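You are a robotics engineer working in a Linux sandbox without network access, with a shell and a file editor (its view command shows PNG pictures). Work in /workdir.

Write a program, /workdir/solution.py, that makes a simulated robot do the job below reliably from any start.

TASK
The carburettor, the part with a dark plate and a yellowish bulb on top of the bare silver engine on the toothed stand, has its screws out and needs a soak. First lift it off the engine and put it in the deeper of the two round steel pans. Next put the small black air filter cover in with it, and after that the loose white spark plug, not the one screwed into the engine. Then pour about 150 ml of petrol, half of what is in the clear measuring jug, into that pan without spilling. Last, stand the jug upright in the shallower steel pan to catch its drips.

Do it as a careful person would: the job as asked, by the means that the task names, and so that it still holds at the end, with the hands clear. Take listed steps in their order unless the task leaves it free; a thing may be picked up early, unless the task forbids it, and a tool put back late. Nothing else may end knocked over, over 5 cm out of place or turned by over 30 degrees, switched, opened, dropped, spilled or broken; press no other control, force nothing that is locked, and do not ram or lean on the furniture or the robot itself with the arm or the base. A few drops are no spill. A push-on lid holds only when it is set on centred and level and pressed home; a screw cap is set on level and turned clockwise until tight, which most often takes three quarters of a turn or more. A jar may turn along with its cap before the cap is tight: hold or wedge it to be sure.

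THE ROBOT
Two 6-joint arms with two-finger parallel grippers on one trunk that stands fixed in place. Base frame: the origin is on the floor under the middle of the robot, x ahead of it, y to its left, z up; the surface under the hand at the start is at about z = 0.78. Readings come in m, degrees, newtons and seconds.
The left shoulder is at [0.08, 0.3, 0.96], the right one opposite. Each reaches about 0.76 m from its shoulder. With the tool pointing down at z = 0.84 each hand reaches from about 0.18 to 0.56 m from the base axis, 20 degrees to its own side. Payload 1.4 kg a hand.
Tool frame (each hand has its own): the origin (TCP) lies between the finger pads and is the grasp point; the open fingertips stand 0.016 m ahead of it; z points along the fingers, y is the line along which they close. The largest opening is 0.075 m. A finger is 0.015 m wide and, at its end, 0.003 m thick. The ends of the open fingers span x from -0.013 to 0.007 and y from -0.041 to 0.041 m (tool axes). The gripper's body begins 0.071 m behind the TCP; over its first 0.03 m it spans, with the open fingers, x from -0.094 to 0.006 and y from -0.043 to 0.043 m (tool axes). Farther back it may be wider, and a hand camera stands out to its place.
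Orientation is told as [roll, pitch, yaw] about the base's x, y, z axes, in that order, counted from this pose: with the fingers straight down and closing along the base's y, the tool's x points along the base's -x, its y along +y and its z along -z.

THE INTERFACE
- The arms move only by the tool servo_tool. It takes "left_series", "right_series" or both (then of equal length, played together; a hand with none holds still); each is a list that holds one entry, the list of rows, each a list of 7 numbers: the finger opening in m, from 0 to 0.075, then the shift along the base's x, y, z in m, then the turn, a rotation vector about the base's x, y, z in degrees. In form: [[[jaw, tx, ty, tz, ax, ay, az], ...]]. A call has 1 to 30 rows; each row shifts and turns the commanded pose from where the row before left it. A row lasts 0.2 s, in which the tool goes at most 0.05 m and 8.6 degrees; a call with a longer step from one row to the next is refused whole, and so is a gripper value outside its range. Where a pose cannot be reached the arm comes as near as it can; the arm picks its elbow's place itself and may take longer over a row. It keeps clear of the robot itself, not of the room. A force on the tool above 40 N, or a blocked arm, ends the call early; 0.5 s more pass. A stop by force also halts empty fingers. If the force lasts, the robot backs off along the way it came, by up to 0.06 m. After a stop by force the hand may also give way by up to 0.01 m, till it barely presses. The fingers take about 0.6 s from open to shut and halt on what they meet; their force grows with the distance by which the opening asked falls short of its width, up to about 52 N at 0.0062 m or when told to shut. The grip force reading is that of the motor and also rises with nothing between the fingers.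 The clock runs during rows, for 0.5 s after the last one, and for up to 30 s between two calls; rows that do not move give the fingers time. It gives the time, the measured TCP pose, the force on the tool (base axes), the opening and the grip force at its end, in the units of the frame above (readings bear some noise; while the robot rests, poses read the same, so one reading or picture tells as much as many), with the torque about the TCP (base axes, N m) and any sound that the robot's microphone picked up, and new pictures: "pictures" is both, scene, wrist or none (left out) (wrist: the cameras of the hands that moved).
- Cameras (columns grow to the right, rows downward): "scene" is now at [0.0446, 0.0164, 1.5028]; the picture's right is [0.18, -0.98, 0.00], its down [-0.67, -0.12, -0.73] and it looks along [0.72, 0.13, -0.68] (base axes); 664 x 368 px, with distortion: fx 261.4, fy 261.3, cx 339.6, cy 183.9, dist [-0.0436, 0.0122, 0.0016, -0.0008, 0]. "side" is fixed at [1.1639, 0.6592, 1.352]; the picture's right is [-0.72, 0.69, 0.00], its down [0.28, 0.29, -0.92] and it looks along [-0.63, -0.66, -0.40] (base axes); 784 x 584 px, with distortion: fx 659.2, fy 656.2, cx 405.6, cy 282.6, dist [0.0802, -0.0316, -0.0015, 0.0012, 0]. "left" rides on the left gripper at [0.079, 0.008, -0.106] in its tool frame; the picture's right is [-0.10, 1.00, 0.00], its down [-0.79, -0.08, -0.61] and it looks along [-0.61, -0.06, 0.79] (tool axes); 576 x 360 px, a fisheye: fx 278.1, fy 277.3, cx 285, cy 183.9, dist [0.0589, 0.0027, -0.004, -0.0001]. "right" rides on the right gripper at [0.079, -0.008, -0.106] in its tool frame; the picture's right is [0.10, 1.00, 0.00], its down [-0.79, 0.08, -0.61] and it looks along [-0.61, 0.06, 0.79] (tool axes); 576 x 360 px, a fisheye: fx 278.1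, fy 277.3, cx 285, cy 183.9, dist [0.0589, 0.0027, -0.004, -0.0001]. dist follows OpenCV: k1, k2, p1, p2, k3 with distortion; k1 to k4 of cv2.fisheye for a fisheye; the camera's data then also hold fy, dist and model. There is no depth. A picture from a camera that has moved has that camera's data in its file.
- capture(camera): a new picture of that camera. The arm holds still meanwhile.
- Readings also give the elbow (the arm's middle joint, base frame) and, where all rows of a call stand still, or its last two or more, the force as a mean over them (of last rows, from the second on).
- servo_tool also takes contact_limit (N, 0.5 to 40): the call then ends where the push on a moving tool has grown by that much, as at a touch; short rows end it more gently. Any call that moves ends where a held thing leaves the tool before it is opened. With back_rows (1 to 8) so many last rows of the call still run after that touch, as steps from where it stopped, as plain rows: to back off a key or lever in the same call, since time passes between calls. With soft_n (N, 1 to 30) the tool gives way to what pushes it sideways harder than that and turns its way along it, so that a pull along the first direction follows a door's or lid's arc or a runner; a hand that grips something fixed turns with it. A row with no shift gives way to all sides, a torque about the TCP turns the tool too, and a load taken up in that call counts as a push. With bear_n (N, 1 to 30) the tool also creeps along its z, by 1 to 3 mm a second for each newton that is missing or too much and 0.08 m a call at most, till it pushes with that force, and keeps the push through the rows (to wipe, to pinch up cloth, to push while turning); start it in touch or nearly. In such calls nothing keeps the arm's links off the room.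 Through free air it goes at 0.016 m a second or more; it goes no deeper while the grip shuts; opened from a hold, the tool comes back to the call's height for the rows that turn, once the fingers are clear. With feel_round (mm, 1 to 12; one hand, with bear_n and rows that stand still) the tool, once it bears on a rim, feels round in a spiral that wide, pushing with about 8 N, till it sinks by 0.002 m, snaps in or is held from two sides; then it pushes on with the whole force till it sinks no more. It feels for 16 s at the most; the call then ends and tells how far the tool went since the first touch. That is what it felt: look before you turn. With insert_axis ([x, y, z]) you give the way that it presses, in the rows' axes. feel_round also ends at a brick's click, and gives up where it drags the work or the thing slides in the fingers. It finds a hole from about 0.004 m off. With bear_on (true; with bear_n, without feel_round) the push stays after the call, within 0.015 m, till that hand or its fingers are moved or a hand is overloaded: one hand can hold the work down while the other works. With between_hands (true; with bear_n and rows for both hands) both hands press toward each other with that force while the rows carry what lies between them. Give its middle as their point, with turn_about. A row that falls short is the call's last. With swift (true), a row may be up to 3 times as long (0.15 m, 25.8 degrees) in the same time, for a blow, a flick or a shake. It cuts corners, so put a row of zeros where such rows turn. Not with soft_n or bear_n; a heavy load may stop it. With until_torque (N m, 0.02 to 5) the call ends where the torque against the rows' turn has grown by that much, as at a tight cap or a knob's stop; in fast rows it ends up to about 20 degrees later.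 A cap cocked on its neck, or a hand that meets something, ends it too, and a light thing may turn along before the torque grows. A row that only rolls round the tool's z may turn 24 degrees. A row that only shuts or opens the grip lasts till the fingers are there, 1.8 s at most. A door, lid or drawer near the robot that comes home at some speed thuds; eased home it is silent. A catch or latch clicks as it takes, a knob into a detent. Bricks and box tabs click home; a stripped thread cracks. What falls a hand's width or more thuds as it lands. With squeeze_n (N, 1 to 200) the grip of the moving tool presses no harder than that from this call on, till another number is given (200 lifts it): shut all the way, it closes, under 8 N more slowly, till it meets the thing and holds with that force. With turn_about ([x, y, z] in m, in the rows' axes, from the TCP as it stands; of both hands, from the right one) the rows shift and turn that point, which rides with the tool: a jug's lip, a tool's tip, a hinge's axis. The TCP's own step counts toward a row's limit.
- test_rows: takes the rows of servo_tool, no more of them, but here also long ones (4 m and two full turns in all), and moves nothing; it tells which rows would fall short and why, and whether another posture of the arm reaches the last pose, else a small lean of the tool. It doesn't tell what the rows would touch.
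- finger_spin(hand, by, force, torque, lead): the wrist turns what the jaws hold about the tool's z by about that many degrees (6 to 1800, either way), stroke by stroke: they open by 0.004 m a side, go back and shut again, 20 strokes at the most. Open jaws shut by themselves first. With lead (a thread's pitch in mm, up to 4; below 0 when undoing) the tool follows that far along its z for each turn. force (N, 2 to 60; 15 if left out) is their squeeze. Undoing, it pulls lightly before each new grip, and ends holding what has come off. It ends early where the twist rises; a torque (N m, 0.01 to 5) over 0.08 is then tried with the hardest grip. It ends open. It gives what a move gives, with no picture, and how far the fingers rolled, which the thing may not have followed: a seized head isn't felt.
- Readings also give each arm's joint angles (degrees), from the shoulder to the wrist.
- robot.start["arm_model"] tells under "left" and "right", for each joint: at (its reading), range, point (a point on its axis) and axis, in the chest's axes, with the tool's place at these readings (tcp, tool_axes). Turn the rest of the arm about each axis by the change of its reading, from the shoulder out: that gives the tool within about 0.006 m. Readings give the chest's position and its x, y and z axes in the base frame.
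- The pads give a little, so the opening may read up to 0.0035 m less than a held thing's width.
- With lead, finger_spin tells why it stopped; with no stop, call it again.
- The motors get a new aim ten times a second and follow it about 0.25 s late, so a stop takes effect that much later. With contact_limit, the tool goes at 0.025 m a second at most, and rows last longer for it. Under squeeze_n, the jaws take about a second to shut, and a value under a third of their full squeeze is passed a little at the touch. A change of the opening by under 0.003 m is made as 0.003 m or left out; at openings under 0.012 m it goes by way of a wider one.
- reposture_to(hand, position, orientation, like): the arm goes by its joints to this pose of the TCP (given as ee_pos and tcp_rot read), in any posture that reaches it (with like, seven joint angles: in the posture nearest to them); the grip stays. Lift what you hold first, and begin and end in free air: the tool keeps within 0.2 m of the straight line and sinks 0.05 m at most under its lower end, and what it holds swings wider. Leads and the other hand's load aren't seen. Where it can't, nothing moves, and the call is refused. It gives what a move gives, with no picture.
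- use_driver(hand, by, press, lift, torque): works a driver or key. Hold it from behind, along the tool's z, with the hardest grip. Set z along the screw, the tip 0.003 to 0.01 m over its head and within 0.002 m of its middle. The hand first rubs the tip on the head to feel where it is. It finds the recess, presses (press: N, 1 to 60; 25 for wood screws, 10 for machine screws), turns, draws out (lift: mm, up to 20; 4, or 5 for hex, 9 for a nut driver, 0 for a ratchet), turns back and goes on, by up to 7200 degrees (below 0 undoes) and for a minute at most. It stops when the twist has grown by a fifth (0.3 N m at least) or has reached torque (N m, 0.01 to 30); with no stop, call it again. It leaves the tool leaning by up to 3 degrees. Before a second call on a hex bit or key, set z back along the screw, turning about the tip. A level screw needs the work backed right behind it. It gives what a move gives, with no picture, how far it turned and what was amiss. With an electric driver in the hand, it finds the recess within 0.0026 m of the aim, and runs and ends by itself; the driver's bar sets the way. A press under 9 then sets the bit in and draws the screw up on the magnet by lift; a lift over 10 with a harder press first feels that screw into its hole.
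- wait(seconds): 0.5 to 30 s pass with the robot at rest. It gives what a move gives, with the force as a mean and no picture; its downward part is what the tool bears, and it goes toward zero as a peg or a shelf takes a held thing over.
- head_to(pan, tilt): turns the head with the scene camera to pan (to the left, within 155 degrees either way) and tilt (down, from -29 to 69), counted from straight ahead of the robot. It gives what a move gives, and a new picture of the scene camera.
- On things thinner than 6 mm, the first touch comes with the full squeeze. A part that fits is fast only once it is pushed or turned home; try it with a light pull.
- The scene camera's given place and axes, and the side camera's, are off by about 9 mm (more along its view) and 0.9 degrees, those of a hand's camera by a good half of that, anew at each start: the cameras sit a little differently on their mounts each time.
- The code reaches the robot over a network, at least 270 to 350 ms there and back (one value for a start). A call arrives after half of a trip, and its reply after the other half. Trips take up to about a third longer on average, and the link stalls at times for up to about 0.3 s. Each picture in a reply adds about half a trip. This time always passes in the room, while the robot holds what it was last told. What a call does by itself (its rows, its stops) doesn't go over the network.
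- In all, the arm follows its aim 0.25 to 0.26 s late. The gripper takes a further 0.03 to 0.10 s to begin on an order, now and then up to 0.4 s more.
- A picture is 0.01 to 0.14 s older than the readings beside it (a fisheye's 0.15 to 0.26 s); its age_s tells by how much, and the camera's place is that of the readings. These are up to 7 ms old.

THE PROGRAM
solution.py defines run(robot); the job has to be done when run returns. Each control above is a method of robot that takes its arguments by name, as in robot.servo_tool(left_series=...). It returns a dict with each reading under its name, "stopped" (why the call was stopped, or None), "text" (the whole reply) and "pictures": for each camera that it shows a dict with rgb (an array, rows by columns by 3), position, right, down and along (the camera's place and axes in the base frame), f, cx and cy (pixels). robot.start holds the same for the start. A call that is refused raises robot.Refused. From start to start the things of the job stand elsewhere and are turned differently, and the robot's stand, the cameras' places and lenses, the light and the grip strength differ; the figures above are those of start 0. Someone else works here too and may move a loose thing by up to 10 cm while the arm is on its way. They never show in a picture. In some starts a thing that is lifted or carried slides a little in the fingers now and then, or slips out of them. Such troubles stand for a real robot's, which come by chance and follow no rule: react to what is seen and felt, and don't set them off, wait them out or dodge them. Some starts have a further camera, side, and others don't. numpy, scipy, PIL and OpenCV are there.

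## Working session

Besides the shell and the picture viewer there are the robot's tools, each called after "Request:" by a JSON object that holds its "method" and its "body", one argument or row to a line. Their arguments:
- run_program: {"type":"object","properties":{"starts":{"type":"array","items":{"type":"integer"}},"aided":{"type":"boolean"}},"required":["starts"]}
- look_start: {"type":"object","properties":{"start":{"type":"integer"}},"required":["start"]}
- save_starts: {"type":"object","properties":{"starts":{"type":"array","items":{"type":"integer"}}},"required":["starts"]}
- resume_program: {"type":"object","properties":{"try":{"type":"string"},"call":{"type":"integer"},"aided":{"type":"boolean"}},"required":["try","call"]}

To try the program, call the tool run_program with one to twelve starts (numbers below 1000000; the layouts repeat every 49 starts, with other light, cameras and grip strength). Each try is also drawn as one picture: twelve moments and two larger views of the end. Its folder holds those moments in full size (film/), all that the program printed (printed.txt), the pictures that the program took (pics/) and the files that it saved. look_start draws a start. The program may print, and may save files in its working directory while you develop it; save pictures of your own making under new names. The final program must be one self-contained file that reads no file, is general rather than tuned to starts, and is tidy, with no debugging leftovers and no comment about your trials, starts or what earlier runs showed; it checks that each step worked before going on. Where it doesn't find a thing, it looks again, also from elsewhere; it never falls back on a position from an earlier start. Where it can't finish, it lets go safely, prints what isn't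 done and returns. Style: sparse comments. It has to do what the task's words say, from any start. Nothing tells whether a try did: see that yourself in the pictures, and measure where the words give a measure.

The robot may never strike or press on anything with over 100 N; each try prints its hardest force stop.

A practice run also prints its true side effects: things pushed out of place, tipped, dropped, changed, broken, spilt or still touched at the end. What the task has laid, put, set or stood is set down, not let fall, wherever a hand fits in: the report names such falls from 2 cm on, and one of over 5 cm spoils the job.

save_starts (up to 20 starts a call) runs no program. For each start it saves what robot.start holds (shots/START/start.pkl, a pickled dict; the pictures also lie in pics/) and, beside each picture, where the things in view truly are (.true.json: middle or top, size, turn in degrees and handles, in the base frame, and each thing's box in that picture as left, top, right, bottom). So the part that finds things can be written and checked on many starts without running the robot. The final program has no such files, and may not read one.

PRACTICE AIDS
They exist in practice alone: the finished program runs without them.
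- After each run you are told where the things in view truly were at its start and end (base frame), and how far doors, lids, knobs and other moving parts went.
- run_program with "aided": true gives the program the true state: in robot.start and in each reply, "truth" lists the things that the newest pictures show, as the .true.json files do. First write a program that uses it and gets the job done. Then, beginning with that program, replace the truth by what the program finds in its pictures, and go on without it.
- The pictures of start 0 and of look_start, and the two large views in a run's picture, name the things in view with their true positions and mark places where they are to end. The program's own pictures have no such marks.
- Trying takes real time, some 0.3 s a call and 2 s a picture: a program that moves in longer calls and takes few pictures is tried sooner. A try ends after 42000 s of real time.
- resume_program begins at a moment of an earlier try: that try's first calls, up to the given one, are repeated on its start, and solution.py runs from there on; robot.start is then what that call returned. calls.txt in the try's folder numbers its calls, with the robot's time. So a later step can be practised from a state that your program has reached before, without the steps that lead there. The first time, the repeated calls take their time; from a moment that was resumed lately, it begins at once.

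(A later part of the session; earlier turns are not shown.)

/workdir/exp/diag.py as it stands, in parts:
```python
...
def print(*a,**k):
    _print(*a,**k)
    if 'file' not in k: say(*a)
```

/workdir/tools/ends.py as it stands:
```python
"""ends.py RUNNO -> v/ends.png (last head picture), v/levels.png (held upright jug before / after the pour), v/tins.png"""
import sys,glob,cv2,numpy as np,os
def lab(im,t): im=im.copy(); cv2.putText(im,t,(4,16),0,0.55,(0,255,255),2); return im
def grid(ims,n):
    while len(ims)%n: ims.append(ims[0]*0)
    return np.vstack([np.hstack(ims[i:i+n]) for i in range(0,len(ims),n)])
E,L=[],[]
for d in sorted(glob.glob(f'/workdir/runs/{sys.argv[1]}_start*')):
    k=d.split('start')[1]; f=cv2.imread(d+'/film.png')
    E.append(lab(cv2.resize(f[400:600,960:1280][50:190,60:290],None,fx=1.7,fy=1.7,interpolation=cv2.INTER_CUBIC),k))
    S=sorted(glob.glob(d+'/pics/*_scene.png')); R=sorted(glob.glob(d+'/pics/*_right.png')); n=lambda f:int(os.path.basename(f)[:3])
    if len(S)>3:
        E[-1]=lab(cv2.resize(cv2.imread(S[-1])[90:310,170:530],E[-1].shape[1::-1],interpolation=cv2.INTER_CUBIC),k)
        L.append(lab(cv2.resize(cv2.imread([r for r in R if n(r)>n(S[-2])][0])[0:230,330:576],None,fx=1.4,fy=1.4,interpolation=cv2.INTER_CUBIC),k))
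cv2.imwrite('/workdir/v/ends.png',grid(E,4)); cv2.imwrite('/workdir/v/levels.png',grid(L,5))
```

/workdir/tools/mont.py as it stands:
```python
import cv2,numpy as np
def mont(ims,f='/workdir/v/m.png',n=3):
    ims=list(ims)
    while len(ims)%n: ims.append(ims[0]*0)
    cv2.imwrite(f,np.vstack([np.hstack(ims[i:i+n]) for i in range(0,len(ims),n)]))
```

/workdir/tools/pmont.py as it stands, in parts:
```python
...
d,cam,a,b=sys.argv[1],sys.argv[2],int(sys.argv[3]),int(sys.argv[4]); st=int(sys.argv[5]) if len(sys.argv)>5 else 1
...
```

Request:
{"method": "run_program", "body": {
  "starts": [435,436,437,438,439,440,441,442,443,444]
}}

```text
start 435: the program ran to its end; ended at 975 s after 361 calls; force stops 0; side effects: none; picture: runs/037_start435/film.png
truly, at the start (base frame, m): carburettor middle [0.512, 0.174, 1.049], turned -125.0 degrees; steel wash tin middle [0.563, -0.108, 0.809], turned -19.0 degrees; air filter cover middle [0.402, 0.377, 0.793], turned -99.0 degrees; new spark plug middle [0.35, 0.284, 0.789], turned -90.0 degrees; measuring jug middle [0.563, -0.395, 0.852], turned 96.0 degrees; screw dish middle [0.758, -0.196, 0.801], turned -93.0 degrees; starter cup middle [0.491, 0.187, 0.982], turned to 0.0 degrees (shut 0.0, open 360.0); sprocket engine stand middle [0.507, 0.165, 0.85], turned -90.0 degrees; bare engine middle [0.506, 0.18, 0.985], turned -125.0 degrees; choke lever middle [0.483, 0.198, 1.059], turned to 0.0 degrees (shut 0.0, open 40.0); intake block middle [0.517, 0.159, 1.021], turned -125.0 degrees; primer bulb middle [0.499, 0.133, 1.046], slid to -0.0 (shut 0.0, open 0.006); stop switch wire middle [0.589, 0.237, 0.992]; throttle lever middle [0.531, 0.138, 1.046], turned to -0.0 degrees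 (shut 0.0, open 60.0); spark plug middle [0.571, 0.113, 0.97], turned -125.0 degrees; oily cotton rag middle [0.612, -0.638, 0.794]
truly, at the end (base frame, m): carburettor middle [0.555, -0.104, 0.802], turned -139.0 degrees; steel wash tin middle [0.565, -0.108, 0.809], turned -19.0 degrees; air filter cover middle [0.548, -0.112, 0.834], turned -140.0 degrees; new spark plug middle [0.618, -0.093, 0.792], turned -66.0 degrees; measuring jug middle [0.759, -0.205, 0.866], turned -81.0 degrees; screw dish middle [0.758, -0.196, 0.801], turned -93.0 degrees
truly, parts that move: starter cup turns from 0 (shut) to 360 (open) degrees: 0 at the start, 0 to 0 on the way, 0 at the end; choke lever turns from 0 (shut) to 40 (open) degrees: 0 at the start, 0 to 0.3 on the way, 0.3 at the end; primer bulb slides from 0 (shut) to 6 (open) mm: -0 at the start, -0 to -0 on the way, -0 at the end; throttle lever turns from 0 (shut) to 60 (open) degrees: -0 at the start, -0 to -0 on the way, -0 at the end; toolbox hasp turns from 186 (shut) to 0 (open) degrees: -0 at the start, -0 to -0 on the way, -0 at the end
Trouble: the air filter cover has been moved
Done; poured about 143 of 298 ml.

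start 436: the program ran to its end; ended at 893 s after 338 calls; force stops 0; side effects: none; picture: runs/037_start436/film.png
truly, at the start (base frame, m): carburettor middle [0.462, 0.174, 1.049], turned -125.0 degrees; steel wash tin middle [0.368, -0.115, 0.809], turned -146.0 degrees; air filter cover middle [0.383, 0.464, 0.793], turned -30.0 degrees; new spark plug middle [0.3, 0.284, 0.789], turned -90.0 degrees; measuring jug middle [0.36, -0.371, 0.852], turned -18.0 degrees; screw dish middle [0.659, -0.187, 0.801], turned 68.0 degrees; sprocket engine stand middle [0.457, 0.165, 0.85], turned -90.0 degrees; starter cup middle [0.441, 0.187, 0.982], turned to 0.0 degrees (shut 0.0, open 360.0); bare engine middle [0.456, 0.18, 0.985], turned -125.0 degrees; choke lever middle [0.433, 0.198, 1.059], turned to 0.0 degrees (shut 0.0, open 40.0); intake block middle [0.467, 0.159, 1.021], turned -125.0 degrees; stop switch wire middle [0.539, 0.237, 0.992]; primer bulb middle [0.449, 0.133, 1.046], slid to -0.0 (shut 0.0, open 0.006); throttle lever middle [0.481, 0.138, 1.046], turned to -0.0 degrees (shut 0.0, open 60.0); spark plug middle [0.521, 0.113, 0.97], turned -125.0 degrees; oily cotton rag middle [0.562, -0.638, 0.794]
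truly, at the end (base frame, m): carburettor middle [0.363, -0.105, 0.802], turned -168.0 degrees; steel wash tin middle [0.369, -0.116, 0.809], turned -146.0 degrees; air filter cover middle [0.351, -0.101, 0.834], turned -161.0 degrees; new spark plug middle [0.402, -0.135, 0.792], turned -118.0 degrees; measuring jug middle [0.663, -0.198, 0.866], turned -73.0 degrees; screw dish middle [0.659, -0.187, 0.801], turned 68.0 degrees; starter cup middle [0.441, 0.187, 0.982], turned to 0.0 degrees (shut 0.0, open 360.0); bare engine middle [0.456, 0.18, 0.985], turned -125.0 degrees
truly, parts that move: starter cup turns from 0 (shut) to 360 (open) degrees: 0 at the start, 0 to 0 on the way, 0 at the end; choke lever turns from 0 (shut) to 40 (open) degrees: 0 at the start, 0 to 0 on the way, 0 at the end; primer bulb slides from 0 (shut) to 6 (open) mm: -0 at the start, -0 to -0 on the way, -0 at the end; throttle lever turns from 0 (shut) to 60 (open) degrees: -0 at the start, -0 to -0 on the way, -0 at the end; toolbox hasp turns from 186 (shut) to 0 (open) degrees: -0 at the start, -0 to -0 on the way, -0 at the end
Done; poured about 146 of 310 ml.

start 437: the program ran to its end; ended at 921 s after 357 calls; force stops 0; side effects: none; picture: runs/037_start437/film.png
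truly, at the start (base frame, m): carburettor middle [0.512, 0.124, 1.049], turned -125.0 degrees; steel wash tin middle [0.404, -0.124, 0.809], turned -116.0 degrees; air filter cover middle [0.387, 0.409, 0.793], turned -100.0 degrees; new spark plug middle [0.35, 0.234, 0.789], turned -90.0 degrees; measuring jug middle [0.407, -0.392, 0.852], turned -149.0 degrees; screw dish middle [0.698, -0.303, 0.801], turned -98.0 degrees; starter cup middle [0.491, 0.137, 0.982], turned to 0.0 degrees (shut 0.0, open 360.0); sprocket engine stand middle [0.507, 0.115, 0.85], turned -90.0 degrees; bare engine middle [0.506, 0.13, 0.985], turned -125.0 degrees; choke lever middle [0.483, 0.148, 1.059], turned to 0.0 degrees (shut 0.0, open 40.0); stop switch wire middle [0.589, 0.187, 0.992]; intake block middle [0.517, 0.109, 1.021], turned -125.0 degrees; primer bulb middle [0.499, 0.083, 1.046], slid to -0.0 (shut 0.0, open 0.006); throttle lever middle [0.531, 0.088, 1.046], turned to -0.0 degrees (shut 0.0, open 60.0); spark plug middle [0.571, 0.063, 0.97], turned -125.0 degrees; oily cotton rag middle [0.612, -0.688, 0.794]
truly, at the end (base frame, m): carburettor middle [0.4, -0.119, 0.802], turned -169.0 degrees; steel wash tin middle [0.406, -0.125, 0.809], turned -116.0 degrees; air filter cover middle [0.39, -0.117, 0.834], turned -161.0 degrees; new spark plug middle [0.447, -0.146, 0.793], turned 69.0 degrees; measuring jug middle [0.702, -0.314, 0.866], turned -76.0 degrees; screw dish middle [0.698, -0.303, 0.801], turned -98.0 degrees
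truly, parts that move: starter cup turns from 0 (shut) to 360 (open) degrees: 0 at the start, 0 to 0 on the way, 0 at the end; choke lever turns from 0 (shut) to 40 (open) degrees: 0 at the start, 0 to 0 on the way, 0 at the end; primer bulb slides from 0 (shut) to 6 (open) mm: -0 at the start, -0 to -0 on the way, -0 at the end; throttle lever turns from 0 (shut) to 60 (open) degrees: -0 at the start, -0 to -0 on the way, -0 at the end; toolbox hasp turns from 186 (shut) to 0 (open) degrees: -0 at the start, -0 to -0 on the way, -0 at the end
Trouble: the air filter cover has been moved
Done; poured about 138 of 298 ml.

start 438: the program ran to its end; ended at 834 s after 315 calls; force stops 0; side effects: none; picture: runs/037_start438/film.png
truly, at the start (base frame, m): carburettor middle [0.512, 0.124, 1.049], turned -125.0 degrees; steel wash tin middle [0.456, -0.133, 0.809], turned 86.0 degrees; air filter cover middle [0.493, 0.35, 0.793], turned 71.0 degrees; new spark plug middle [0.35, 0.234, 0.789], turned -90.0 degrees; measuring jug middle [0.484, -0.508, 0.852], turned -130.0 degrees; screw dish middle [0.699, -0.228, 0.801], turned -139.0 degrees; starter cup middle [0.491, 0.137, 0.982], turned to 0.0 degrees (shut 0.0, open 360.0); sprocket engine stand middle [0.507, 0.115, 0.85], turned -90.0 degrees; bare engine middle [0.506, 0.13, 0.985], turned -125.0 degrees; choke lever middle [0.483, 0.148, 1.059], turned to 0.0 degrees (shut 0.0, open 40.0); stop switch wire middle [0.589, 0.187, 0.992]; intake block middle [0.517, 0.109, 1.021], turned -125.0 degrees; primer bulb middle [0.499, 0.083, 1.046], slid to -0.0 (shut 0.0, open 0.006); throttle lever middle [0.531, 0.088, 1.046], turned to -0.0 degrees (shut 0.0, open 60.0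); spark plug middle [0.571, 0.063, 0.97], turned -125.0 degrees
truly, at the end (base frame, m): carburettor middle [0.45, -0.122, 0.802], turned -157.0 degrees; steel wash tin middle [0.458, -0.133, 0.809], turned 86.0 degrees; air filter cover middle [0.438, -0.129, 0.833], turned 21.0 degrees; new spark plug middle [0.5, -0.139, 0.792], turned 33.0 degrees; measuring jug middle [0.704, -0.239, 0.866], turned -75.0 degrees; screw dish middle [0.699, -0.228, 0.801], turned -139.0 degrees
truly, parts that move: starter cup turns from 0 (shut) to 360 (open) degrees: 0 at the start, 0 to 0 on the way, 0 at the end; choke lever turns from 0 (shut) to 40 (open) degrees: 0 at the start, 0 to 0.1 on the way, 0.1 at the end; primer bulb slides from 0 (shut) to 6 (open) mm: -0 at the start, -0 to -0 on the way, -0 at the end; throttle lever turns from 0 (shut) to 60 (open) degrees: -0 at the start, -0 to -0 on the way, -0 at the end; toolbox hasp turns from 186 (shut) to 0 (open) degrees: -0 at the start, -0 to -0 on the way, -0 at the end
Done; poured about 147 of 302 ml.

start 439: the program ran to its end; ended at 863 s after 325 calls; force stops 0; side effects: none; picture: runs/037_start439/film.png
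truly, at the start (base frame, m): carburettor middle [0.462, 0.224, 1.049], turned -125.0 degrees; steel wash tin middle [0.351, -0.095, 0.809], turned 97.0 degrees; air filter cover middle [0.486, 0.431, 0.793], turned 72.0 degrees; new spark plug middle [0.3, 0.334, 0.789], turned -90.0 degrees; measuring jug middle [0.427, -0.426, 0.852], turned -83.0 degrees; screw dish middle [0.598, -0.043, 0.801], turned -122.0 degrees; starter cup middle [0.441, 0.237, 0.982], turned to 0.0 degrees (shut 0.0, open 360.0); sprocket engine stand middle [0.457, 0.215, 0.85], turned -90.0 degrees; bare engine middle [0.456, 0.23, 0.985], turned -125.0 degrees; stop switch wire middle [0.539, 0.287, 0.992]; choke lever middle [0.433, 0.248, 1.059], turned to 0.0 degrees (shut 0.0, open 40.0); intake block middle [0.467, 0.209, 1.021], turned -125.0 degrees; primer bulb middle [0.449, 0.183, 1.046], slid to -0.0 (shut 0.0, open 0.006); throttle lever middle [0.481, 0.188, 1.046], turned to -0.0 degrees (shut 0.0, open 60.0); spark plug middle [0.521, 0.163, 0.97], turned -125.0 degrees; oily cotton rag middle [0.562, -0.588, 0.794]
truly, at the end (base frame, m): carburettor middle [0.343, -0.093, 0.802], turned -167.0 degrees; steel wash tin middle [0.351, -0.095, 0.809], turned 97.0 degrees; air filter cover middle [0.334, -0.088, 0.834], turned 21.0 degrees; new spark plug middle [0.396, -0.102, 0.793], turned -31.0 degrees; measuring jug middle [0.608, -0.054, 0.866], turned -59.0 degrees; screw dish middle [0.598, -0.043, 0.801], turned -122.0 degrees; starter cup middle [0.441, 0.237, 0.982], turned to 0.0 degrees (shut 0.0, open 360.0); bare engine middle [0.456, 0.23, 0.985], turned -125.0 degrees; intake block middle [0.467, 0.209, 1.021], turned -125.0 degrees; stop switch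 wire middle [0.539, 0.287, 0.992]; sprocket engine stand middle [0.457, 0.215, 0.85], turned -90.0 degrees; oily cotton rag middle [0.562, -0.588, 0.794]
truly, parts that move: starter cup turns from 0 (shut) to 360 (open) degrees: 0 at the start, 0 to 0 on the way, 0 at the end; choke lever turns from 0 (shut) to 40 (open) degrees: 0 at the start, 0 to 0.3 on the way, 0.3 at the end; primer bulb slides from 0 (shut) to 6 (open) mm: -0 at the start, -0 to -0 on the way, -0 at the end; throttle lever turns from 0 (shut) to 60 (open) degrees: -0 at the start, -0 to -0 on the way, -0 at the end; toolbox hasp turns from 186 (shut) to 0 (open) degrees: -0 at the start, -0 to -0 on the way, -0 at the end
Trouble: the air filter cover has been moved
Done; poured about 157 of 295 ml.

start 440: the program ran to its end; ended at 1185 s after 420 calls; force stops 0; side effects: none; picture: runs/037_start440/film.png
truly, at the start (base frame, m): carburettor middle [0.462, 0.124, 1.049], turned -125.0 degrees; steel wash tin middle [0.337, -0.145, 0.809], turned -148.0 degrees; air filter cover middle [0.348, 0.424, 0.793], turned 38.0 degrees; new spark plug middle [0.3, 0.234, 0.789], turned -90.0 degrees; measuring jug middle [0.403, -0.4, 0.852], turned 174.0 degrees; screw dish middle [0.614, -0.194, 0.801], turned -86.0 degrees; starter cup middle [0.441, 0.137, 0.982], turned to 0.0 degrees (shut 0.0, open 360.0); sprocket engine stand middle [0.457, 0.115, 0.85], turned -90.0 degrees; bare engine middle [0.456, 0.13, 0.985], turned -125.0 degrees; stop switch wire middle [0.539, 0.187, 0.992]; choke lever middle [0.433, 0.148, 1.059], turned to 0.0 degrees (shut 0.0, open 40.0); intake block middle [0.467, 0.109, 1.021], turned -125.0 degrees; primer bulb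 middle [0.449, 0.083, 1.046], slid to -0.0 (shut 0.0, open 0.006); spark plug middle [0.521, 0.063, 0.97], turned -125.0 degrees; throttle lever middle [0.481, 0.088, 1.046], turned to -0.0 degrees (shut 0.0, open 60.0)
truly, at the end (base frame, m): carburettor middle [0.332, -0.142, 0.802], turned -168.0 degrees; steel wash tin middle [0.338, -0.146, 0.809], turned -149.0 degrees; air filter cover middle [0.322, -0.139, 0.834], turned -160.0 degrees; new spark plug middle [0.371, -0.177, 0.799], turned -121.0 degrees; measuring jug middle [0.603, -0.201, 0.866], turned -146.0 degrees; screw dish middle [0.615, -0.194, 0.801], turned -87.0 degrees; throttle lever middle [0.323, -0.182, 0.799], turned to -0.0 degrees (shut 0.0, open 60.0); primer bulb middle [0.296, -0.163, 0.799], slid to -0.0 (shut 0.0, open 0.006)
truly, parts that move: starter cup turns from 0 (shut) to 360 (open) degrees: 0 at the start, 0 to 0 on the way, 0 at the end; choke lever turns from 0 (shut) to 40 (open) degrees: 0 at the start, 0 to 0 on the way, 0 at the end; primer bulb slides from 0 (shut) to 6 (open) mm: -0 at the start, -0 to -0 on the way, -0 at the end; throttle lever turns from 0 (shut) to 60 (open) degrees: -0 at the start, -0 to -0 on the way, -0 at the end; toolbox hasp turns from 186 (shut) to 0 (open) degrees: -0 at the start, -0 to -0 on the way, -0 at the end
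Trouble: stopped in row 7 (left hand): the held thing left the tool; the commanded pose is now the measured one
Trouble: the air filter cover has been moved
Done; poured about 146 of 308 ml.

start 441: the program ran to its end; ended at 930 s after 355 calls; force stops 1, the hardest at 40 N; side effects: new spark plug was let fall 2 cm into its place; picture: runs/037_start441/film.png
truly, at the start (base frame, m): carburettor middle [0.562, 0.174, 1.049], turned -125.0 degrees; steel wash tin middle [0.472, -0.097, 0.809], turned 101.0 degrees; air filter cover middle [0.556, 0.428, 0.793], turned 12.0 degrees; new spark plug middle [0.4, 0.284, 0.789], turned -90.0 degrees; measuring jug middle [0.541, -0.415, 0.852], turned -93.0 degrees; screw dish middle [0.785, -0.272, 0.801], turned -14.0 degrees; starter cup middle [0.541, 0.187, 0.982], turned to 0.0 degrees (shut 0.0, open 360.0); sprocket engine stand middle [0.557, 0.165, 0.85], turned -90.0 degrees; bare engine middle [0.556, 0.18, 0.985], turned -125.0 degrees; choke lever middle [0.533, 0.198, 1.059], turned to 0.0 degrees (shut 0.0, open 40.0); intake block middle [0.567, 0.159, 1.021], turned -125.0 degrees; stop switch wire middle [0.639, 0.237, 0.992]; primer bulb middle [0.549, 0.133, 1.046], slid to -0.0 (shut 0.0, open 0.006); throttle lever middle [0.581, 0.138, 1.046], turned to -0.0 degrees (shut 0.0, open 60.0); spark plug middle [0.621, 0.113, 0.97], turned -125.0 degrees; oily cotton rag middle [0.662, -0.638, 0.794]
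truly, at the end (base frame, m): carburettor middle [0.469, -0.088, 0.802], turned -170.0 degrees; steel wash tin middle [0.472, -0.097, 0.809], turned 101.0 degrees; air filter cover middle [0.461, -0.087, 0.834], turned 21.0 degrees; new spark plug middle [0.519, -0.102, 0.792], turned 10.0 degrees; measuring jug middle [0.784, -0.283, 0.866], turned -101.0 degrees; screw dish middle [0.785, -0.272, 0.801], turned -14.0 degrees
truly, parts that move: starter cup turns from 0 (shut) to 360 (open) degrees: 0 at the start, 0 to 0 on the way, 0 at the end; choke lever turns from 0 (shut) to 40 (open) degrees: 0 at the start, 0 to 0 on the way, 0 at the end; primer bulb slides from 0 (shut) to 6 (open) mm: -0 at the start, -0 to -0 on the way, -0 at the end; throttle lever turns from 0 (shut) to 60 (open) degrees: -0 at the start, -0 to -0 on the way, -0 at the end; toolbox hasp turns from 186 (shut) to 0 (open) degrees: -0 at the start, -0 to -0 on the way, -0 at the end
Trouble: stopped in row 1 (left hand): the force on the tool passed its limit at 40 N (the readings are from after the stop); the commanded pose is now the measured one
Done; poured about 152 of 298 ml.

start 442: the program ran to its end; ended at 956 s after 352 calls; force stops 0; side effects: none; picture: runs/037_start442/film.png
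truly, at the start (base frame, m): carburettor middle [0.462, 0.124, 1.049], turned -125.0 degrees; steel wash tin middle [0.325, -0.183, 0.809], turned -19.0 degrees; air filter cover middle [0.42, 0.426, 0.793], turned 168.0 degrees; new spark plug middle [0.3, 0.234, 0.789], turned -90.0 degrees; measuring jug middle [0.501, -0.484, 0.852], turned -32.0 degrees; screw dish middle [0.71, -0.244, 0.801], turned 180.0 degrees; sprocket engine stand middle [0.457, 0.115, 0.85], turned -90.0 degrees; starter cup middle [0.441, 0.137, 0.982], turned to 0.0 degrees (shut 0.0, open 360.0); bare engine middle [0.456, 0.13, 0.985], turned -125.0 degrees; stop switch wire middle [0.539, 0.187, 0.992]; choke lever middle [0.433, 0.148, 1.059], turned to 0.0 degrees (shut 0.0, open 40.0); intake block middle [0.467, 0.109, 1.021], turned -125.0 degrees; primer bulb middle [0.449, 0.083, 1.046], slid to -0.0 (shut 0.0, open 0.006); spark plug middle [0.521, 0.063, 0.97], turned -125.0 degrees; oily cotton rag middle [0.562, -0.688, 0.794]
truly, at the end (base frame, m): carburettor middle [0.322, -0.177, 0.802], turned -167.0 degrees; steel wash tin middle [0.33, -0.181, 0.809], turned -16.0 degrees; air filter cover middle [0.311, -0.172, 0.834], turned 21.0 degrees; new spark plug middle [0.373, -0.198, 0.793], turned -3.0 degrees; measuring jug middle [0.716, -0.256, 0.866], turned -73.0 degrees; screw dish middle [0.71, -0.244, 0.801], turned 180.0 degrees; throttle lever middle [0.312, -0.217, 0.799], turned to -0.0 degrees (shut 0.0, open 60.0); primer bulb middle [0.285, -0.199, 0.799], slid to -0.0 (shut 0.0, open 0.006)
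truly, parts that move: starter cup turns from 0 (shut) to 360 (open) degrees: 0 at the start, 0 to 0 on the way, 0 at the end; choke lever turns from 0 (shut) to 40 (open) degrees: 0 at the start, 0 to 0 on the way, 0 at the end; primer bulb slides from 0 (shut) to 6 (open) mm: -0 at the start, -0 to -0 on the way, -0 at the end; toolbox hasp turns from 186 (shut) to 0 (open) degrees: -0 at the start, -0 to -0 on the way, -0 at the end; throttle lever turns from 0 (shut) to 60 (open) degrees: -0 at the start, -0 to -0 on the way, -0 at the end
Done; poured about 144 of 298 ml.

start 443: the program ran to its end; ended at 832 s after 314 calls; force stops 0; side effects: none; picture: runs/037_start443/film.png
truly, at the start (base frame, m): carburettor middle [0.512, 0.174, 1.049], turned -125.0 degrees; steel wash tin middle [0.382, -0.09, 0.809], turned -92.0 degrees; air filter cover middle [0.499, 0.374, 0.793], turned -127.0 degrees; new spark plug middle [0.35, 0.284, 0.789], turned -90.0 degrees; measuring jug middle [0.404, -0.453, 0.852], turned -67.0 degrees; screw dish middle [0.73, -0.204, 0.801], turned 52.0 degrees; starter cup middle [0.491, 0.187, 0.982], turned to 0.0 degrees (shut 0.0, open 360.0); sprocket engine stand middle [0.507, 0.165, 0.85], turned -90.0 degrees; bare engine middle [0.506, 0.18, 0.985], turned -125.0 degrees; choke lever middle [0.483, 0.198, 1.059], turned to 0.0 degrees (shut 0.0, open 40.0); intake block middle [0.517, 0.159, 1.021], turned -125.0 degrees; primer bulb middle [0.499, 0.133, 1.046], slid to -0.0 (shut 0.0, open 0.006); stop switch wire middle [0.589, 0.237, 0.992]; throttle lever middle [0.531, 0.138, 1.046], turned to -0.0 degrees (shut 0.0, open 60.0); spark plug middle [0.571, 0.113, 0.97], turned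 -125.0 degrees; oily cotton rag middle [0.612, -0.638, 0.794]
truly, at the end (base frame, m): carburettor middle [0.378, -0.089, 0.802], turned -170.0 degrees; steel wash tin middle [0.384, -0.09, 0.809], turned -93.0 degrees; air filter cover middle [0.364, -0.085, 0.834], turned -162.0 degrees; new spark plug middle [0.427, -0.097, 0.793], turned 85.0 degrees; measuring jug middle [0.735, -0.214, 0.866], turned -69.0 degrees; screw dish middle [0.73, -0.204, 0.801], turned 53.0 degrees
truly, parts that move: starter cup turns from 0 (shut) to 360 (open) degrees: 0 at the start, 0 to 0 on the way, 0 at the end; choke lever turns from 0 (shut) to 40 (open) degrees: 0 at the start, 0 to 0 on the way, 0 at the end; primer bulb slides from 0 (shut) to 6 (open) mm: -0 at the start, -0 to -0 on the way, -0 at the end; throttle lever turns from 0 (shut) to 60 (open) degrees: -0 at the start, -0 to -0 on the way, -0 at the end; toolbox hasp turns from 186 (shut) to 0 (open) degrees: -0 at the start, -0 to -0 on the way, -0 at the end
Done; poured about 143 of 303 ml.

start 444: the program ran to its end; ended at 922 s after 356 calls; force stops 0; side effects: none; picture: runs/037_start444/film.png
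truly, at the start (base frame, m): carburettor middle [0.462, 0.174, 1.049], turned -125.0 degrees; steel wash tin middle [0.396, -0.132, 0.809], turned -92.0 degrees; air filter cover middle [0.48, 0.4, 0.793], turned -167.0 degrees; new spark plug middle [0.3, 0.284, 0.789], turned -90.0 degrees; measuring jug middle [0.498, -0.431, 0.852], turned -179.0 degrees; screw dish middle [0.643, -0.201, 0.801], turned 56.0 degrees; sprocket engine stand middle [0.457, 0.165, 0.85], turned -90.0 degrees; starter cup middle [0.441, 0.187, 0.982], turned to 0.0 degrees (shut 0.0, open 360.0); bare engine middle [0.456, 0.18, 0.985], turned -125.0 degrees; choke lever middle [0.433, 0.198, 1.059], turned to 0.0 degrees (shut 0.0, open 40.0); intake block middle [0.467, 0.159, 1.021], turned -125.0 degrees; stop switch wire middle [0.539, 0.237, 0.992]; primer bulb middle [0.449, 0.133, 1.046], slid to -0.0 (shut 0.0, open 0.006); throttle lever middle [0.481, 0.138, 1.046], turned to -0.0 degrees (shut 0.0, open 60.0); spark plug middle [0.521, 0.113, 0.97], turned -125.0 degrees; oily cotton rag middle [0.562, -0.638, 0.794]
truly, at the end (base frame, m): carburettor middle [0.388, -0.128, 0.802], turned -168.0 degrees; steel wash tin middle [0.396, -0.132, 0.809], turned -91.0 degrees; air filter cover middle [0.378, -0.124, 0.834], turned -163.0 degrees; new spark plug middle [0.446, -0.136, 0.793], turned 106.0 degrees; measuring jug middle [0.648, -0.213, 0.866], turned -69.0 degrees; screw dish middle [0.643, -0.201, 0.801], turned 56.0 degrees; starter cup middle [0.441, 0.187, 0.982], turned to 0.0 degrees (shut 0.0, open 360.0); bare engine middle [0.456, 0.18, 0.985], turned -125.0 degrees
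truly, parts that move: starter cup turns from 0 (shut) to 360 (open) degrees: 0 at the start, 0 to 0 on the way, 0 at the end; choke lever turns from 0 (shut) to 40 (open) degrees: 0 at the start, 0 to 0.1 on the way, 0.1 at the end; primer bulb slides from 0 (shut) to 6 (open) mm: -0 at the start, -0 to -0 on the way, -0 at the end; throttle lever turns from 0 (shut) to 60 (open) degrees: -0 at the start, -0 to -0 on the way, -0 at the end; toolbox hasp turns from 186 (shut) to 0 (open) degrees: -0 at the start, -0 to -0 on the way, -0 at the end
Done; poured about 147 of 305 ml.
```

```bash
cd /workdir && cmp solution.py old/solution_036.py && echo same && python tools/ends.py 037; ls runs | tail -25; ls v | head -50
```

```text
same
035_start420
035_start421
035_start422
035_start423
035_start424
036_start425
036_start426
036_start427
036_start428
036_start429
036_start430
036_start431
036_start432
036_start433
036_start434
037_start435
037_start436
037_start437
037_start438
037_start439
037_start440
037_start441
037_start442
037_start443
037_start444
a.png
b.png
c.png
carb104.png
ends.png
levels.png
m.png
m1.png
map.png
o27.txt
```

View /workdir/v/ends.png

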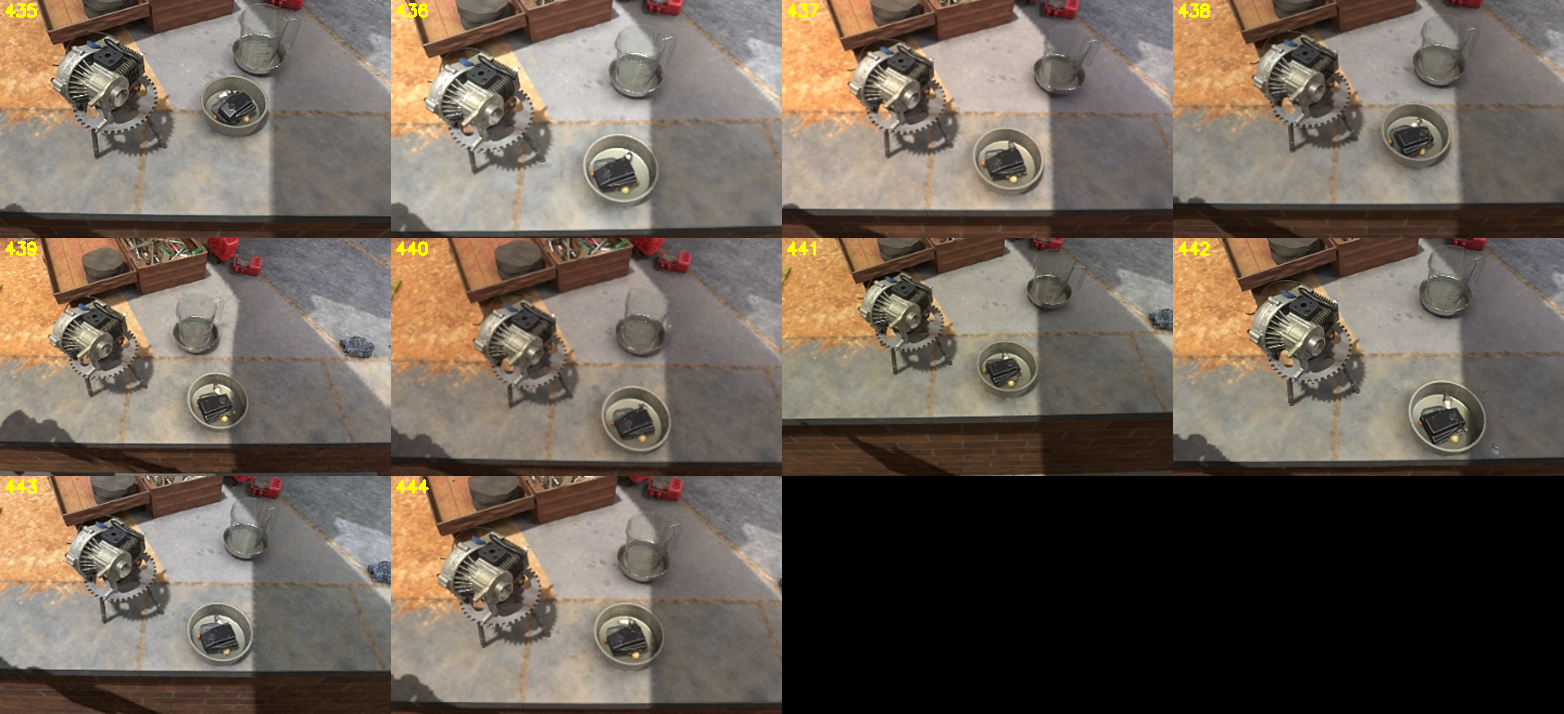

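View /workdir/v/levels.png

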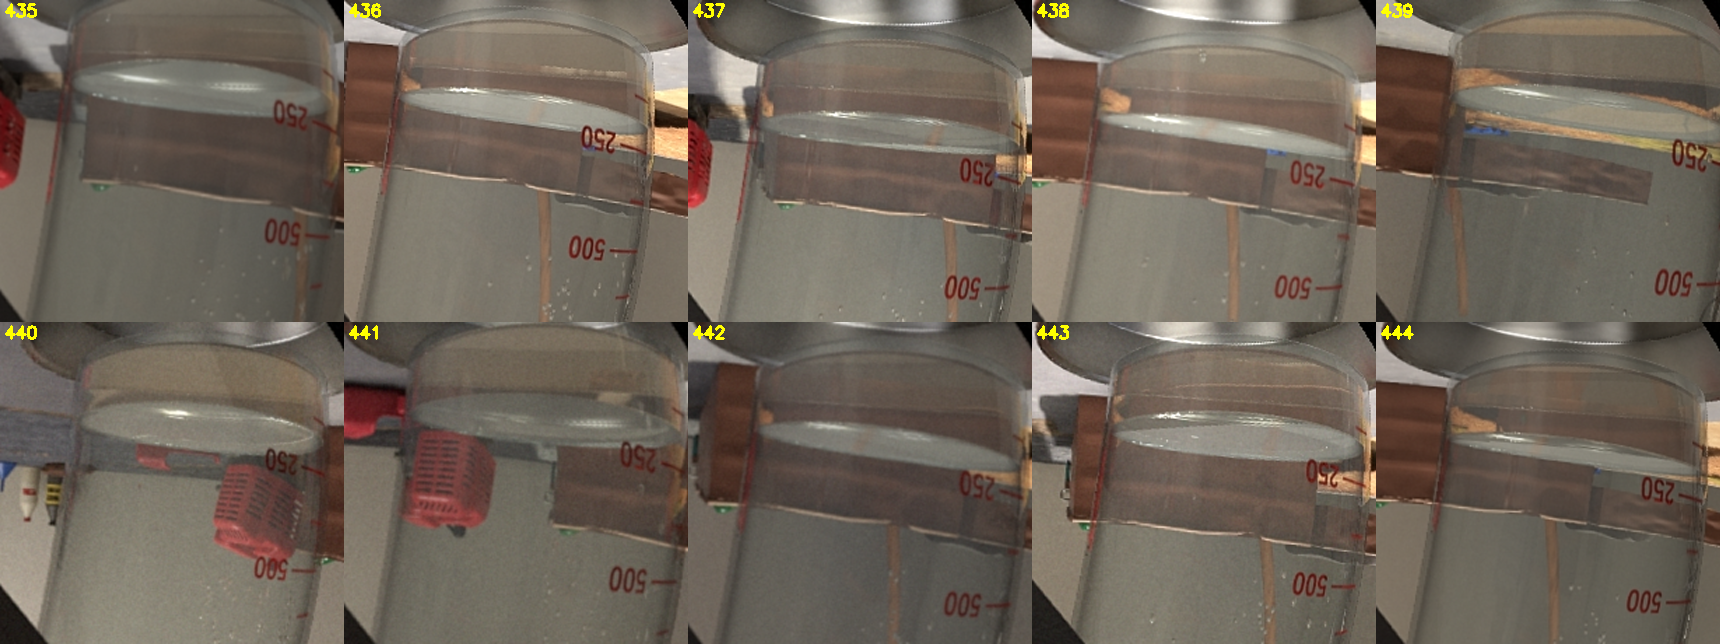

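```bash
cd /workdir && for s in 440 441; do echo == $s; ls runs/037_start$s; cat runs/037_start$s/printed.txt | tail -30; done; grep -n -i -E "stop|left the|slip|thud" runs/037_start441/calls.txt | cut -c1-300 | head -20; grep -n -i -E "stop|left the|slip|thud" runs/037_start440/calls.txt | cut -c1-300 | head
```

```text
== 440
calls.txt
film
film.png
pics
printed.txt
solution.py
Trouble: stopped in row 7 (left hand): the held thing left the tool; the commanded pose is now the measured one
Trouble: the air filter cover has been moved
Done; poured about 146 of 308 ml.
== 441
calls.txt
film
film.png
pics
printed.txt
solution.py
Trouble: stopped in row 1 (left hand): the force on the tool passed its limit at 40 N (the readings are from after the stop); the commanded pose is now the measured one
Done; poured about 152 of 298 ml.
```

```bash
cd /workdir && ls runs/037_start442/pics | tail -8; ls runs/037_start440/pics | head -60; cut -c1-170 runs/037_start440/calls.txt | head -70; cat tools/pmont.py; cat tools/ends.py
```

```text
372_right.json
372_right.png
381_right.json
381_right.png
383_right.json
383_right.png
386_scene.json
386_scene.png
000_left.json
000_left.png
000_right.json
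000_right.png
000_scene.json
000_scene.png
000_side.json
000_side.png
004_scene.json
004_scene.png
007_left.json
007_left.png
010_left.json
010_left.png
012_left.json
012_left.png
015_left.json
015_left.png
018_left.json
018_left.png
020_left.json
020_left.png
023_left.json
023_left.png
026_left.json
026_left.png
032_right.json
032_right.png
034_right.json
034_right.png
037_right.json
037_right.png
040_right.json
040_right.png
042_right.json
042_right.png
045_right.json
045_right.png
048_right.json
048_right.png
051_right.json
051_right.png
055_scene.json
055_scene.png
058_right.json
058_right.png
060_right.json
060_right.png
062_right.json
062_right.png
065_scene.json
065_scene.png
070_left.json
070_left.png
072_left.json
072_left.png
074_left.json
074_left.png
079_scene.json
079_scene.png
1 4.5 s servo_tool
2 9.2 s servo_tool
3 10.6 s head_to
4 19.8 s servo_tool
5 20.2 s capture
6 25.3 s servo_tool
7 25.7 s capture
8 30.1 s servo_tool
9 30.4 s capture
10 34.8 s servo_tool
11 35.2 s capture
12 39.4 s servo_tool
13 39.9 s capture
14 43.7 s servo_tool
15 44.1 s capture
16 47.2 s servo_tool
17 47.6 s capture
18 52.7 s servo_tool
19 53.1 s capture
20 59.0 s servo_tool
21 65.9 s servo_tool
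22 67.6 s servo_tool
23 67.9 s capture
24 70.8 s servo_tool
25 71.3 s capture
26 75.7 s servo_tool
27 76.1 s capture
28 80.4 s servo_tool
29 80.8 s capture
30 85.1 s servo_tool
31 85.5 s capture
32 90.0 s servo_tool
33 90.4 s capture
34 93.7 s servo_tool
35 94.2 s capture
36 99.4 s servo_tool
37 99.8 s capture
38 106.9 s servo_tool
39 108.8 s servo_tool
40 138.5 s head_to
41 148.0 s servo_tool
42 148.4 s capture
43 150.7 s servo_tool
44 151.1 s capture
45 153.4 s servo_tool
46 153.8 s capture
47 163.8 s servo_tool
48 165.2 s head_to
49 173.5 s servo_tool
50 180.4 s servo_tool
51 182.5 s servo_tool
52 182.9 s capture
53 185.8 s servo_tool
54 186.1 s capture
55 189.0 s servo_tool
56 189.4 s capture
57 199.7 s servo_tool
58 206.6 s servo_tool
59 209.6 s servo_tool
60 211.1 s head_to
61 220.3 s servo_tool
62 221.5 s servo_tool
63 222.0 s capture
64 226.7 s servo_tool
65 227.1 s capture
66 231.9 s servo_tool
67 232.2 s capture
68 236.4 s servo_tool
69 241.7 s servo_tool
70 242.8 s servo_tool
"""mont.py RUNDIR cam from to [step] -> v/m.png"""
import sys,glob,cv2,numpy as np,os
d,cam,a,b=sys.argv[1],sys.argv[2],int(sys.argv[3]),int(sys.argv[4]); st=int(sys.argv[5]) if len(sys.argv)>5 else 1
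fs=[f for f in sorted(glob.glob(f'/workdir/runs/{d}/pics/*_{cam}.png')) if a<=int(os.path.basename(f)[:3])<=b][::st][:12]
ims=[]
for f in fs:
    im=cv2.imread(f); cv2.putText(im,os.path.basename(f)[:3],(5,20),0,0.7,(0,255,255),2); ims.append(im)
while len(ims)%3: ims.append(ims[0]*0)
cv2.imwrite('/workdir/v/m.png',np.vstack([np.hstack(ims[i:i+3]) for i in range(0,len(ims),3)])); print([os.path.basename(f)[:3] for f in fs])
"""ends.py RUNNO -> v/ends.png (last head picture), v/levels.png (held upright jug before / after the pour), v/tins.png"""
import sys,glob,cv2,numpy as np,os
def lab(im,t): im=im.copy(); cv2.putText(im,t,(4,16),0,0.55,(0,255,255),2); return im
def grid(ims,n):
    while len(ims)%n: ims.append(ims[0]*0)
    return np.vstack([np.hstack(ims[i:i+n]) for i in range(0,len(ims),n)])
E,L=[],[]
for d in sorted(glob.glob(f'/workdir/runs/{sys.argv[1]}_start*')):
    k=d.split('start')[1]; f=cv2.imread(d+'/film.png')
    E.append(lab(cv2.resize(f[400:600,960:1280][50:190,60:290],None,fx=1.7,fy=1.7,interpolation=cv2.INTER_CUBIC),k))
    S=sorted(glob.glob(d+'/pics/*_scene.png')); R=sorted(glob.glob(d+'/pics/*_right.png')); n=lambda f:int(os.path.basename(f)[:3])
    if len(S)>3:
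        E[-1]=lab(cv2.resize(cv2.imread(S[-1])[90:310,170:530],E[-1].shape[1::-1],interpolation=cv2.INTER_CUBIC),k)
        L.append(lab(cv2.resize(cv2.imread([r for r in R if n(r)>n(S[-2])][0])[0:230,330:576],None,fx=1.4,fy=1.4,interpolation=cv2.INTER_CUBIC),k))
cv2.imwrite('/workdir/v/ends.png',grid(E,4)); cv2.imwrite('/workdir/v/levels.png',grid(L,5))
```

View /workdir/runs/037_start440/film.png

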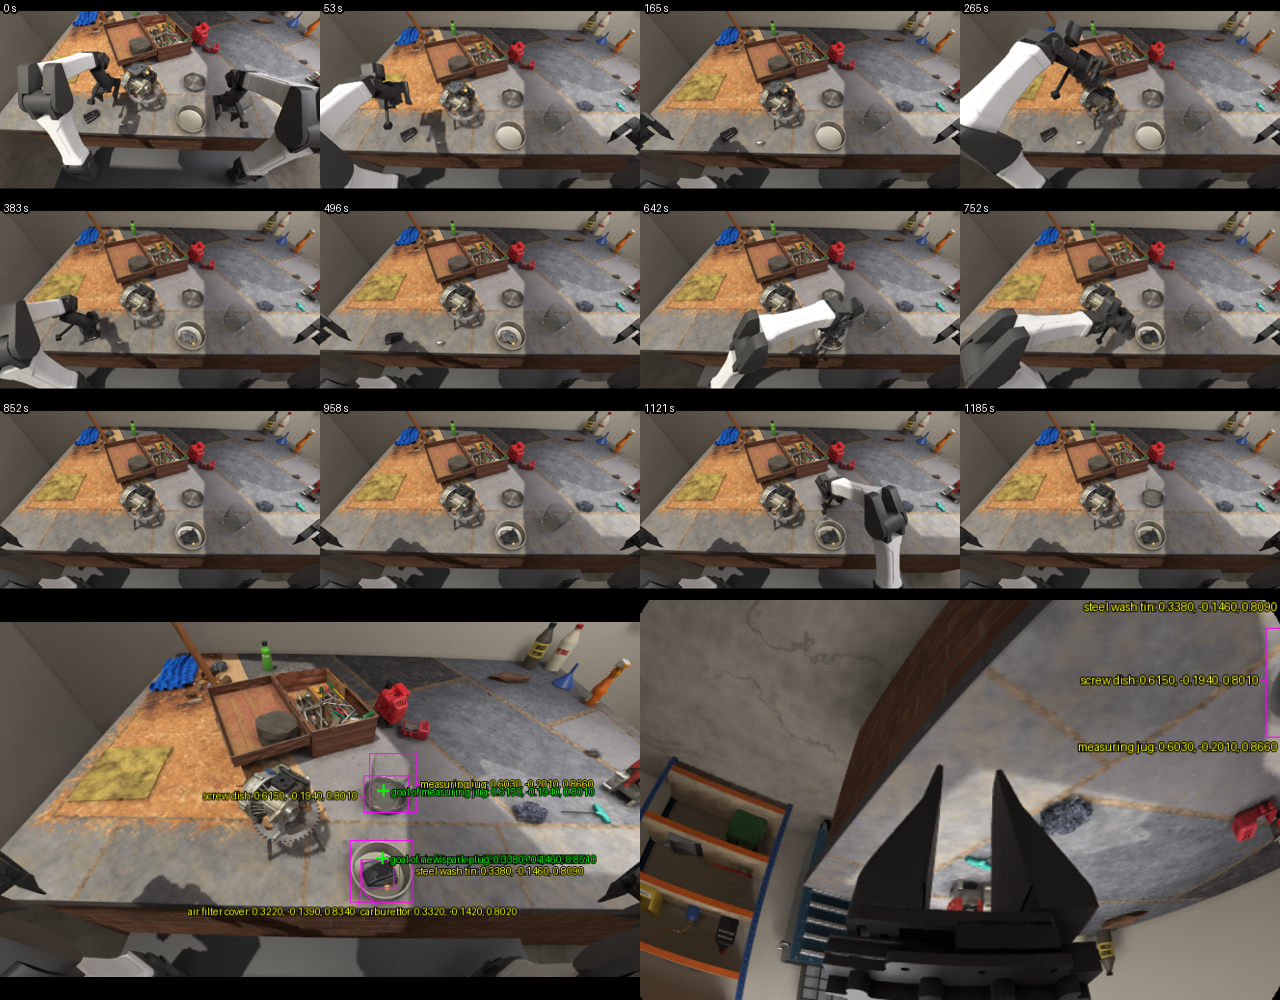

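```bash
cd /workdir && ls runs/037_start440/pics/*_left.png runs/037_start440/pics/*_scene.png | xargs -n1 basename | sort | tr '\n' ' '; echo; python tools/pmont.py 037_start440 left 135 200; python - <<'E'
import cv2,glob,numpy as np
S=sorted(glob.glob('/workdir/runs/037_start442/pics/*_scene.png'))
print(S)
ims=[cv2.resize(cv2.imread(f)[230:330,370:520],None,fx=5,fy=5,interpolation=cv2.INTER_CUBIC) for f in S[-2:]]
cv2.imwrite('/workdir/v/a.png',np.hstack(ims))
E
ls runs/037_start441/pics/*_left.png runs/037_start441/pics/*_scene.png | xargs -n1 basename | sort | tr '\n' ' '; cat runs/037_start442/printed.txt
```

```text
000_left.png 000_scene.png 004_scene.png 007_left.png 010_left.png 012_left.png 015_left.png 018_left.png 020_left.png 023_left.png 026_left.png 055_scene.png 065_scene.png 070_left.png 072_left.png 074_left.png 079_scene.png 082_left.png 085_left.png 087_left.png 092_left.png 093_scene.png 097_left.png 098_scene.png 107_left.png 109_scene.png 114_left.png 124_left.png 126_left.png 131_scene.png 133_left.png 135_left.png 137_left.png 142_left.png 143_scene.png 146_left.png 147_scene.png 153_left.png 160_scene.png 164_left.png 166_left.png 169_left.png 174_scene.png 176_left.png 178_left.png 180_left.png 185_left.png 186_scene.png 189_left.png 190_scene.png 194_scene.png 198_left.png 200_left.png 202_left.png 207_scene.png 209_left.png 211_left.png 213_left.png 218_left.png 219_scene.png 222_left.png 223_scene.png 230_left.png 235_scene.png 238_left.png 247_left.png 249_left.png 250_scene.png 254_scene.png 257_left.png 259_left.png 261_left.png 265_left.png 266_scene.png 269_left.png 270_scene.png 279_left.png 286_scene.png 291_left.png 301_left.png 303_left.png 308_scene.png 318_scene.png 328_scene.png 339_scene.png 343_scene.png 359_scene.png 372_scene.png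 377_scene.png 390_scene.png 407_scene.png 431_scene.png 434_scene.png 455_scene.png 
['135', '137', '142', '146', '153', '164', '166', '169', '176', '178', '180', '185']
['/workdir/runs/037_start442/pics/000_scene.png', '/workdir/runs/037_start442/pics/004_scene.png', '/workdir/runs/037_start442/pics/054_scene.png', '/workdir/runs/037_start442/pics/071_scene.png', '/workdir/runs/037_start442/pics/085_scene.png', '/workdir/runs/037_start442/pics/098_scene.png', '/workdir/runs/037_start442/pics/102_scene.png', '/workdir/runs/037_start442/pics/112_scene.png', '/workdir/runs/037_start442/pics/134_scene.png', '/workdir/runs/037_start442/pics/146_scene.png', '/workdir/runs/037_start442/pics/152_scene.png', '/workdir/runs/037_start442/pics/166_scene.png', '/workdir/runs/037_start442/pics/182_scene.png', '/workdir/runs/037_start442/pics/187_scene.png', '/workdir/runs/037_start442/pics/202_scene.png', '/workdir/runs/037_start442/pics/206_scene.png', '/workdir/runs/037_start442/pics/217_scene.png', '/workdir/runs/037_start442/pics/237_scene.png', '/workdir/runs/037_start442/pics/248_scene.png', '/workdir/runs/037_start442/pics/258_scene.png', '/workdir/runs/037_start442/pics/276_scene.png', '/workdir/runs/037_start442/pics/282_scene.png', '/workdir/runs/037_start442/pics/300_scene.png', '/workdir/runs/037_start442/pics/312_scene.png', '/workdir/runs/037_start442/pics/316_scene.png', '/workdir/runs/037_start442/pics/328_scene.png', '/workdir/runs/037_start442/pics/345_scene.png', '/workdir/runs/037_start442/pics/367_scene.png', '/workdir/runs/037_start442/pics/386_scene.png']
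000_left.png 000_scene.png 004_scene.png 007_left.png 009_left.png 012_left.png 014_left.png 017_left.png 019_left.png 022_left.png 025_left.png 053_scene.png 065_scene.png 070_left.png 072_left.png 074_left.png 079_scene.png 082_left.png 085_left.png 087_left.png 092_left.png 093_scene.png 096_left.png 097_scene.png 108_left.png 111_scene.png 114_left.png 124_left.png 126_left.png 131_scene.png 134_left.png 136_left.png 138_left.png 143_left.png 144_scene.png 147_left.png 148_scene.png 160_scene.png 163_left.png 165_left.png 168_left.png 172_scene.png 175_left.png 177_left.png 179_left.png 184_left.png 185_scene.png 191_left.png 192_scene.png 201_left.png 208_scene.png 213_left.png 223_left.png 225_left.png 230_scene.png 232_left.png 234_left.png 236_left.png 243_left.png 244_scene.png 250_left.png 251_scene.png 258_left.png 264_scene.png 268_left.png 276_left.png 278_left.png 283_scene.png 293_scene.png 303_scene.png 316_scene.png 320_scene.png 330_scene.png 345_scene.png 367_scene.png 388_scene.png Done; poured about 144 of 298 ml.
```

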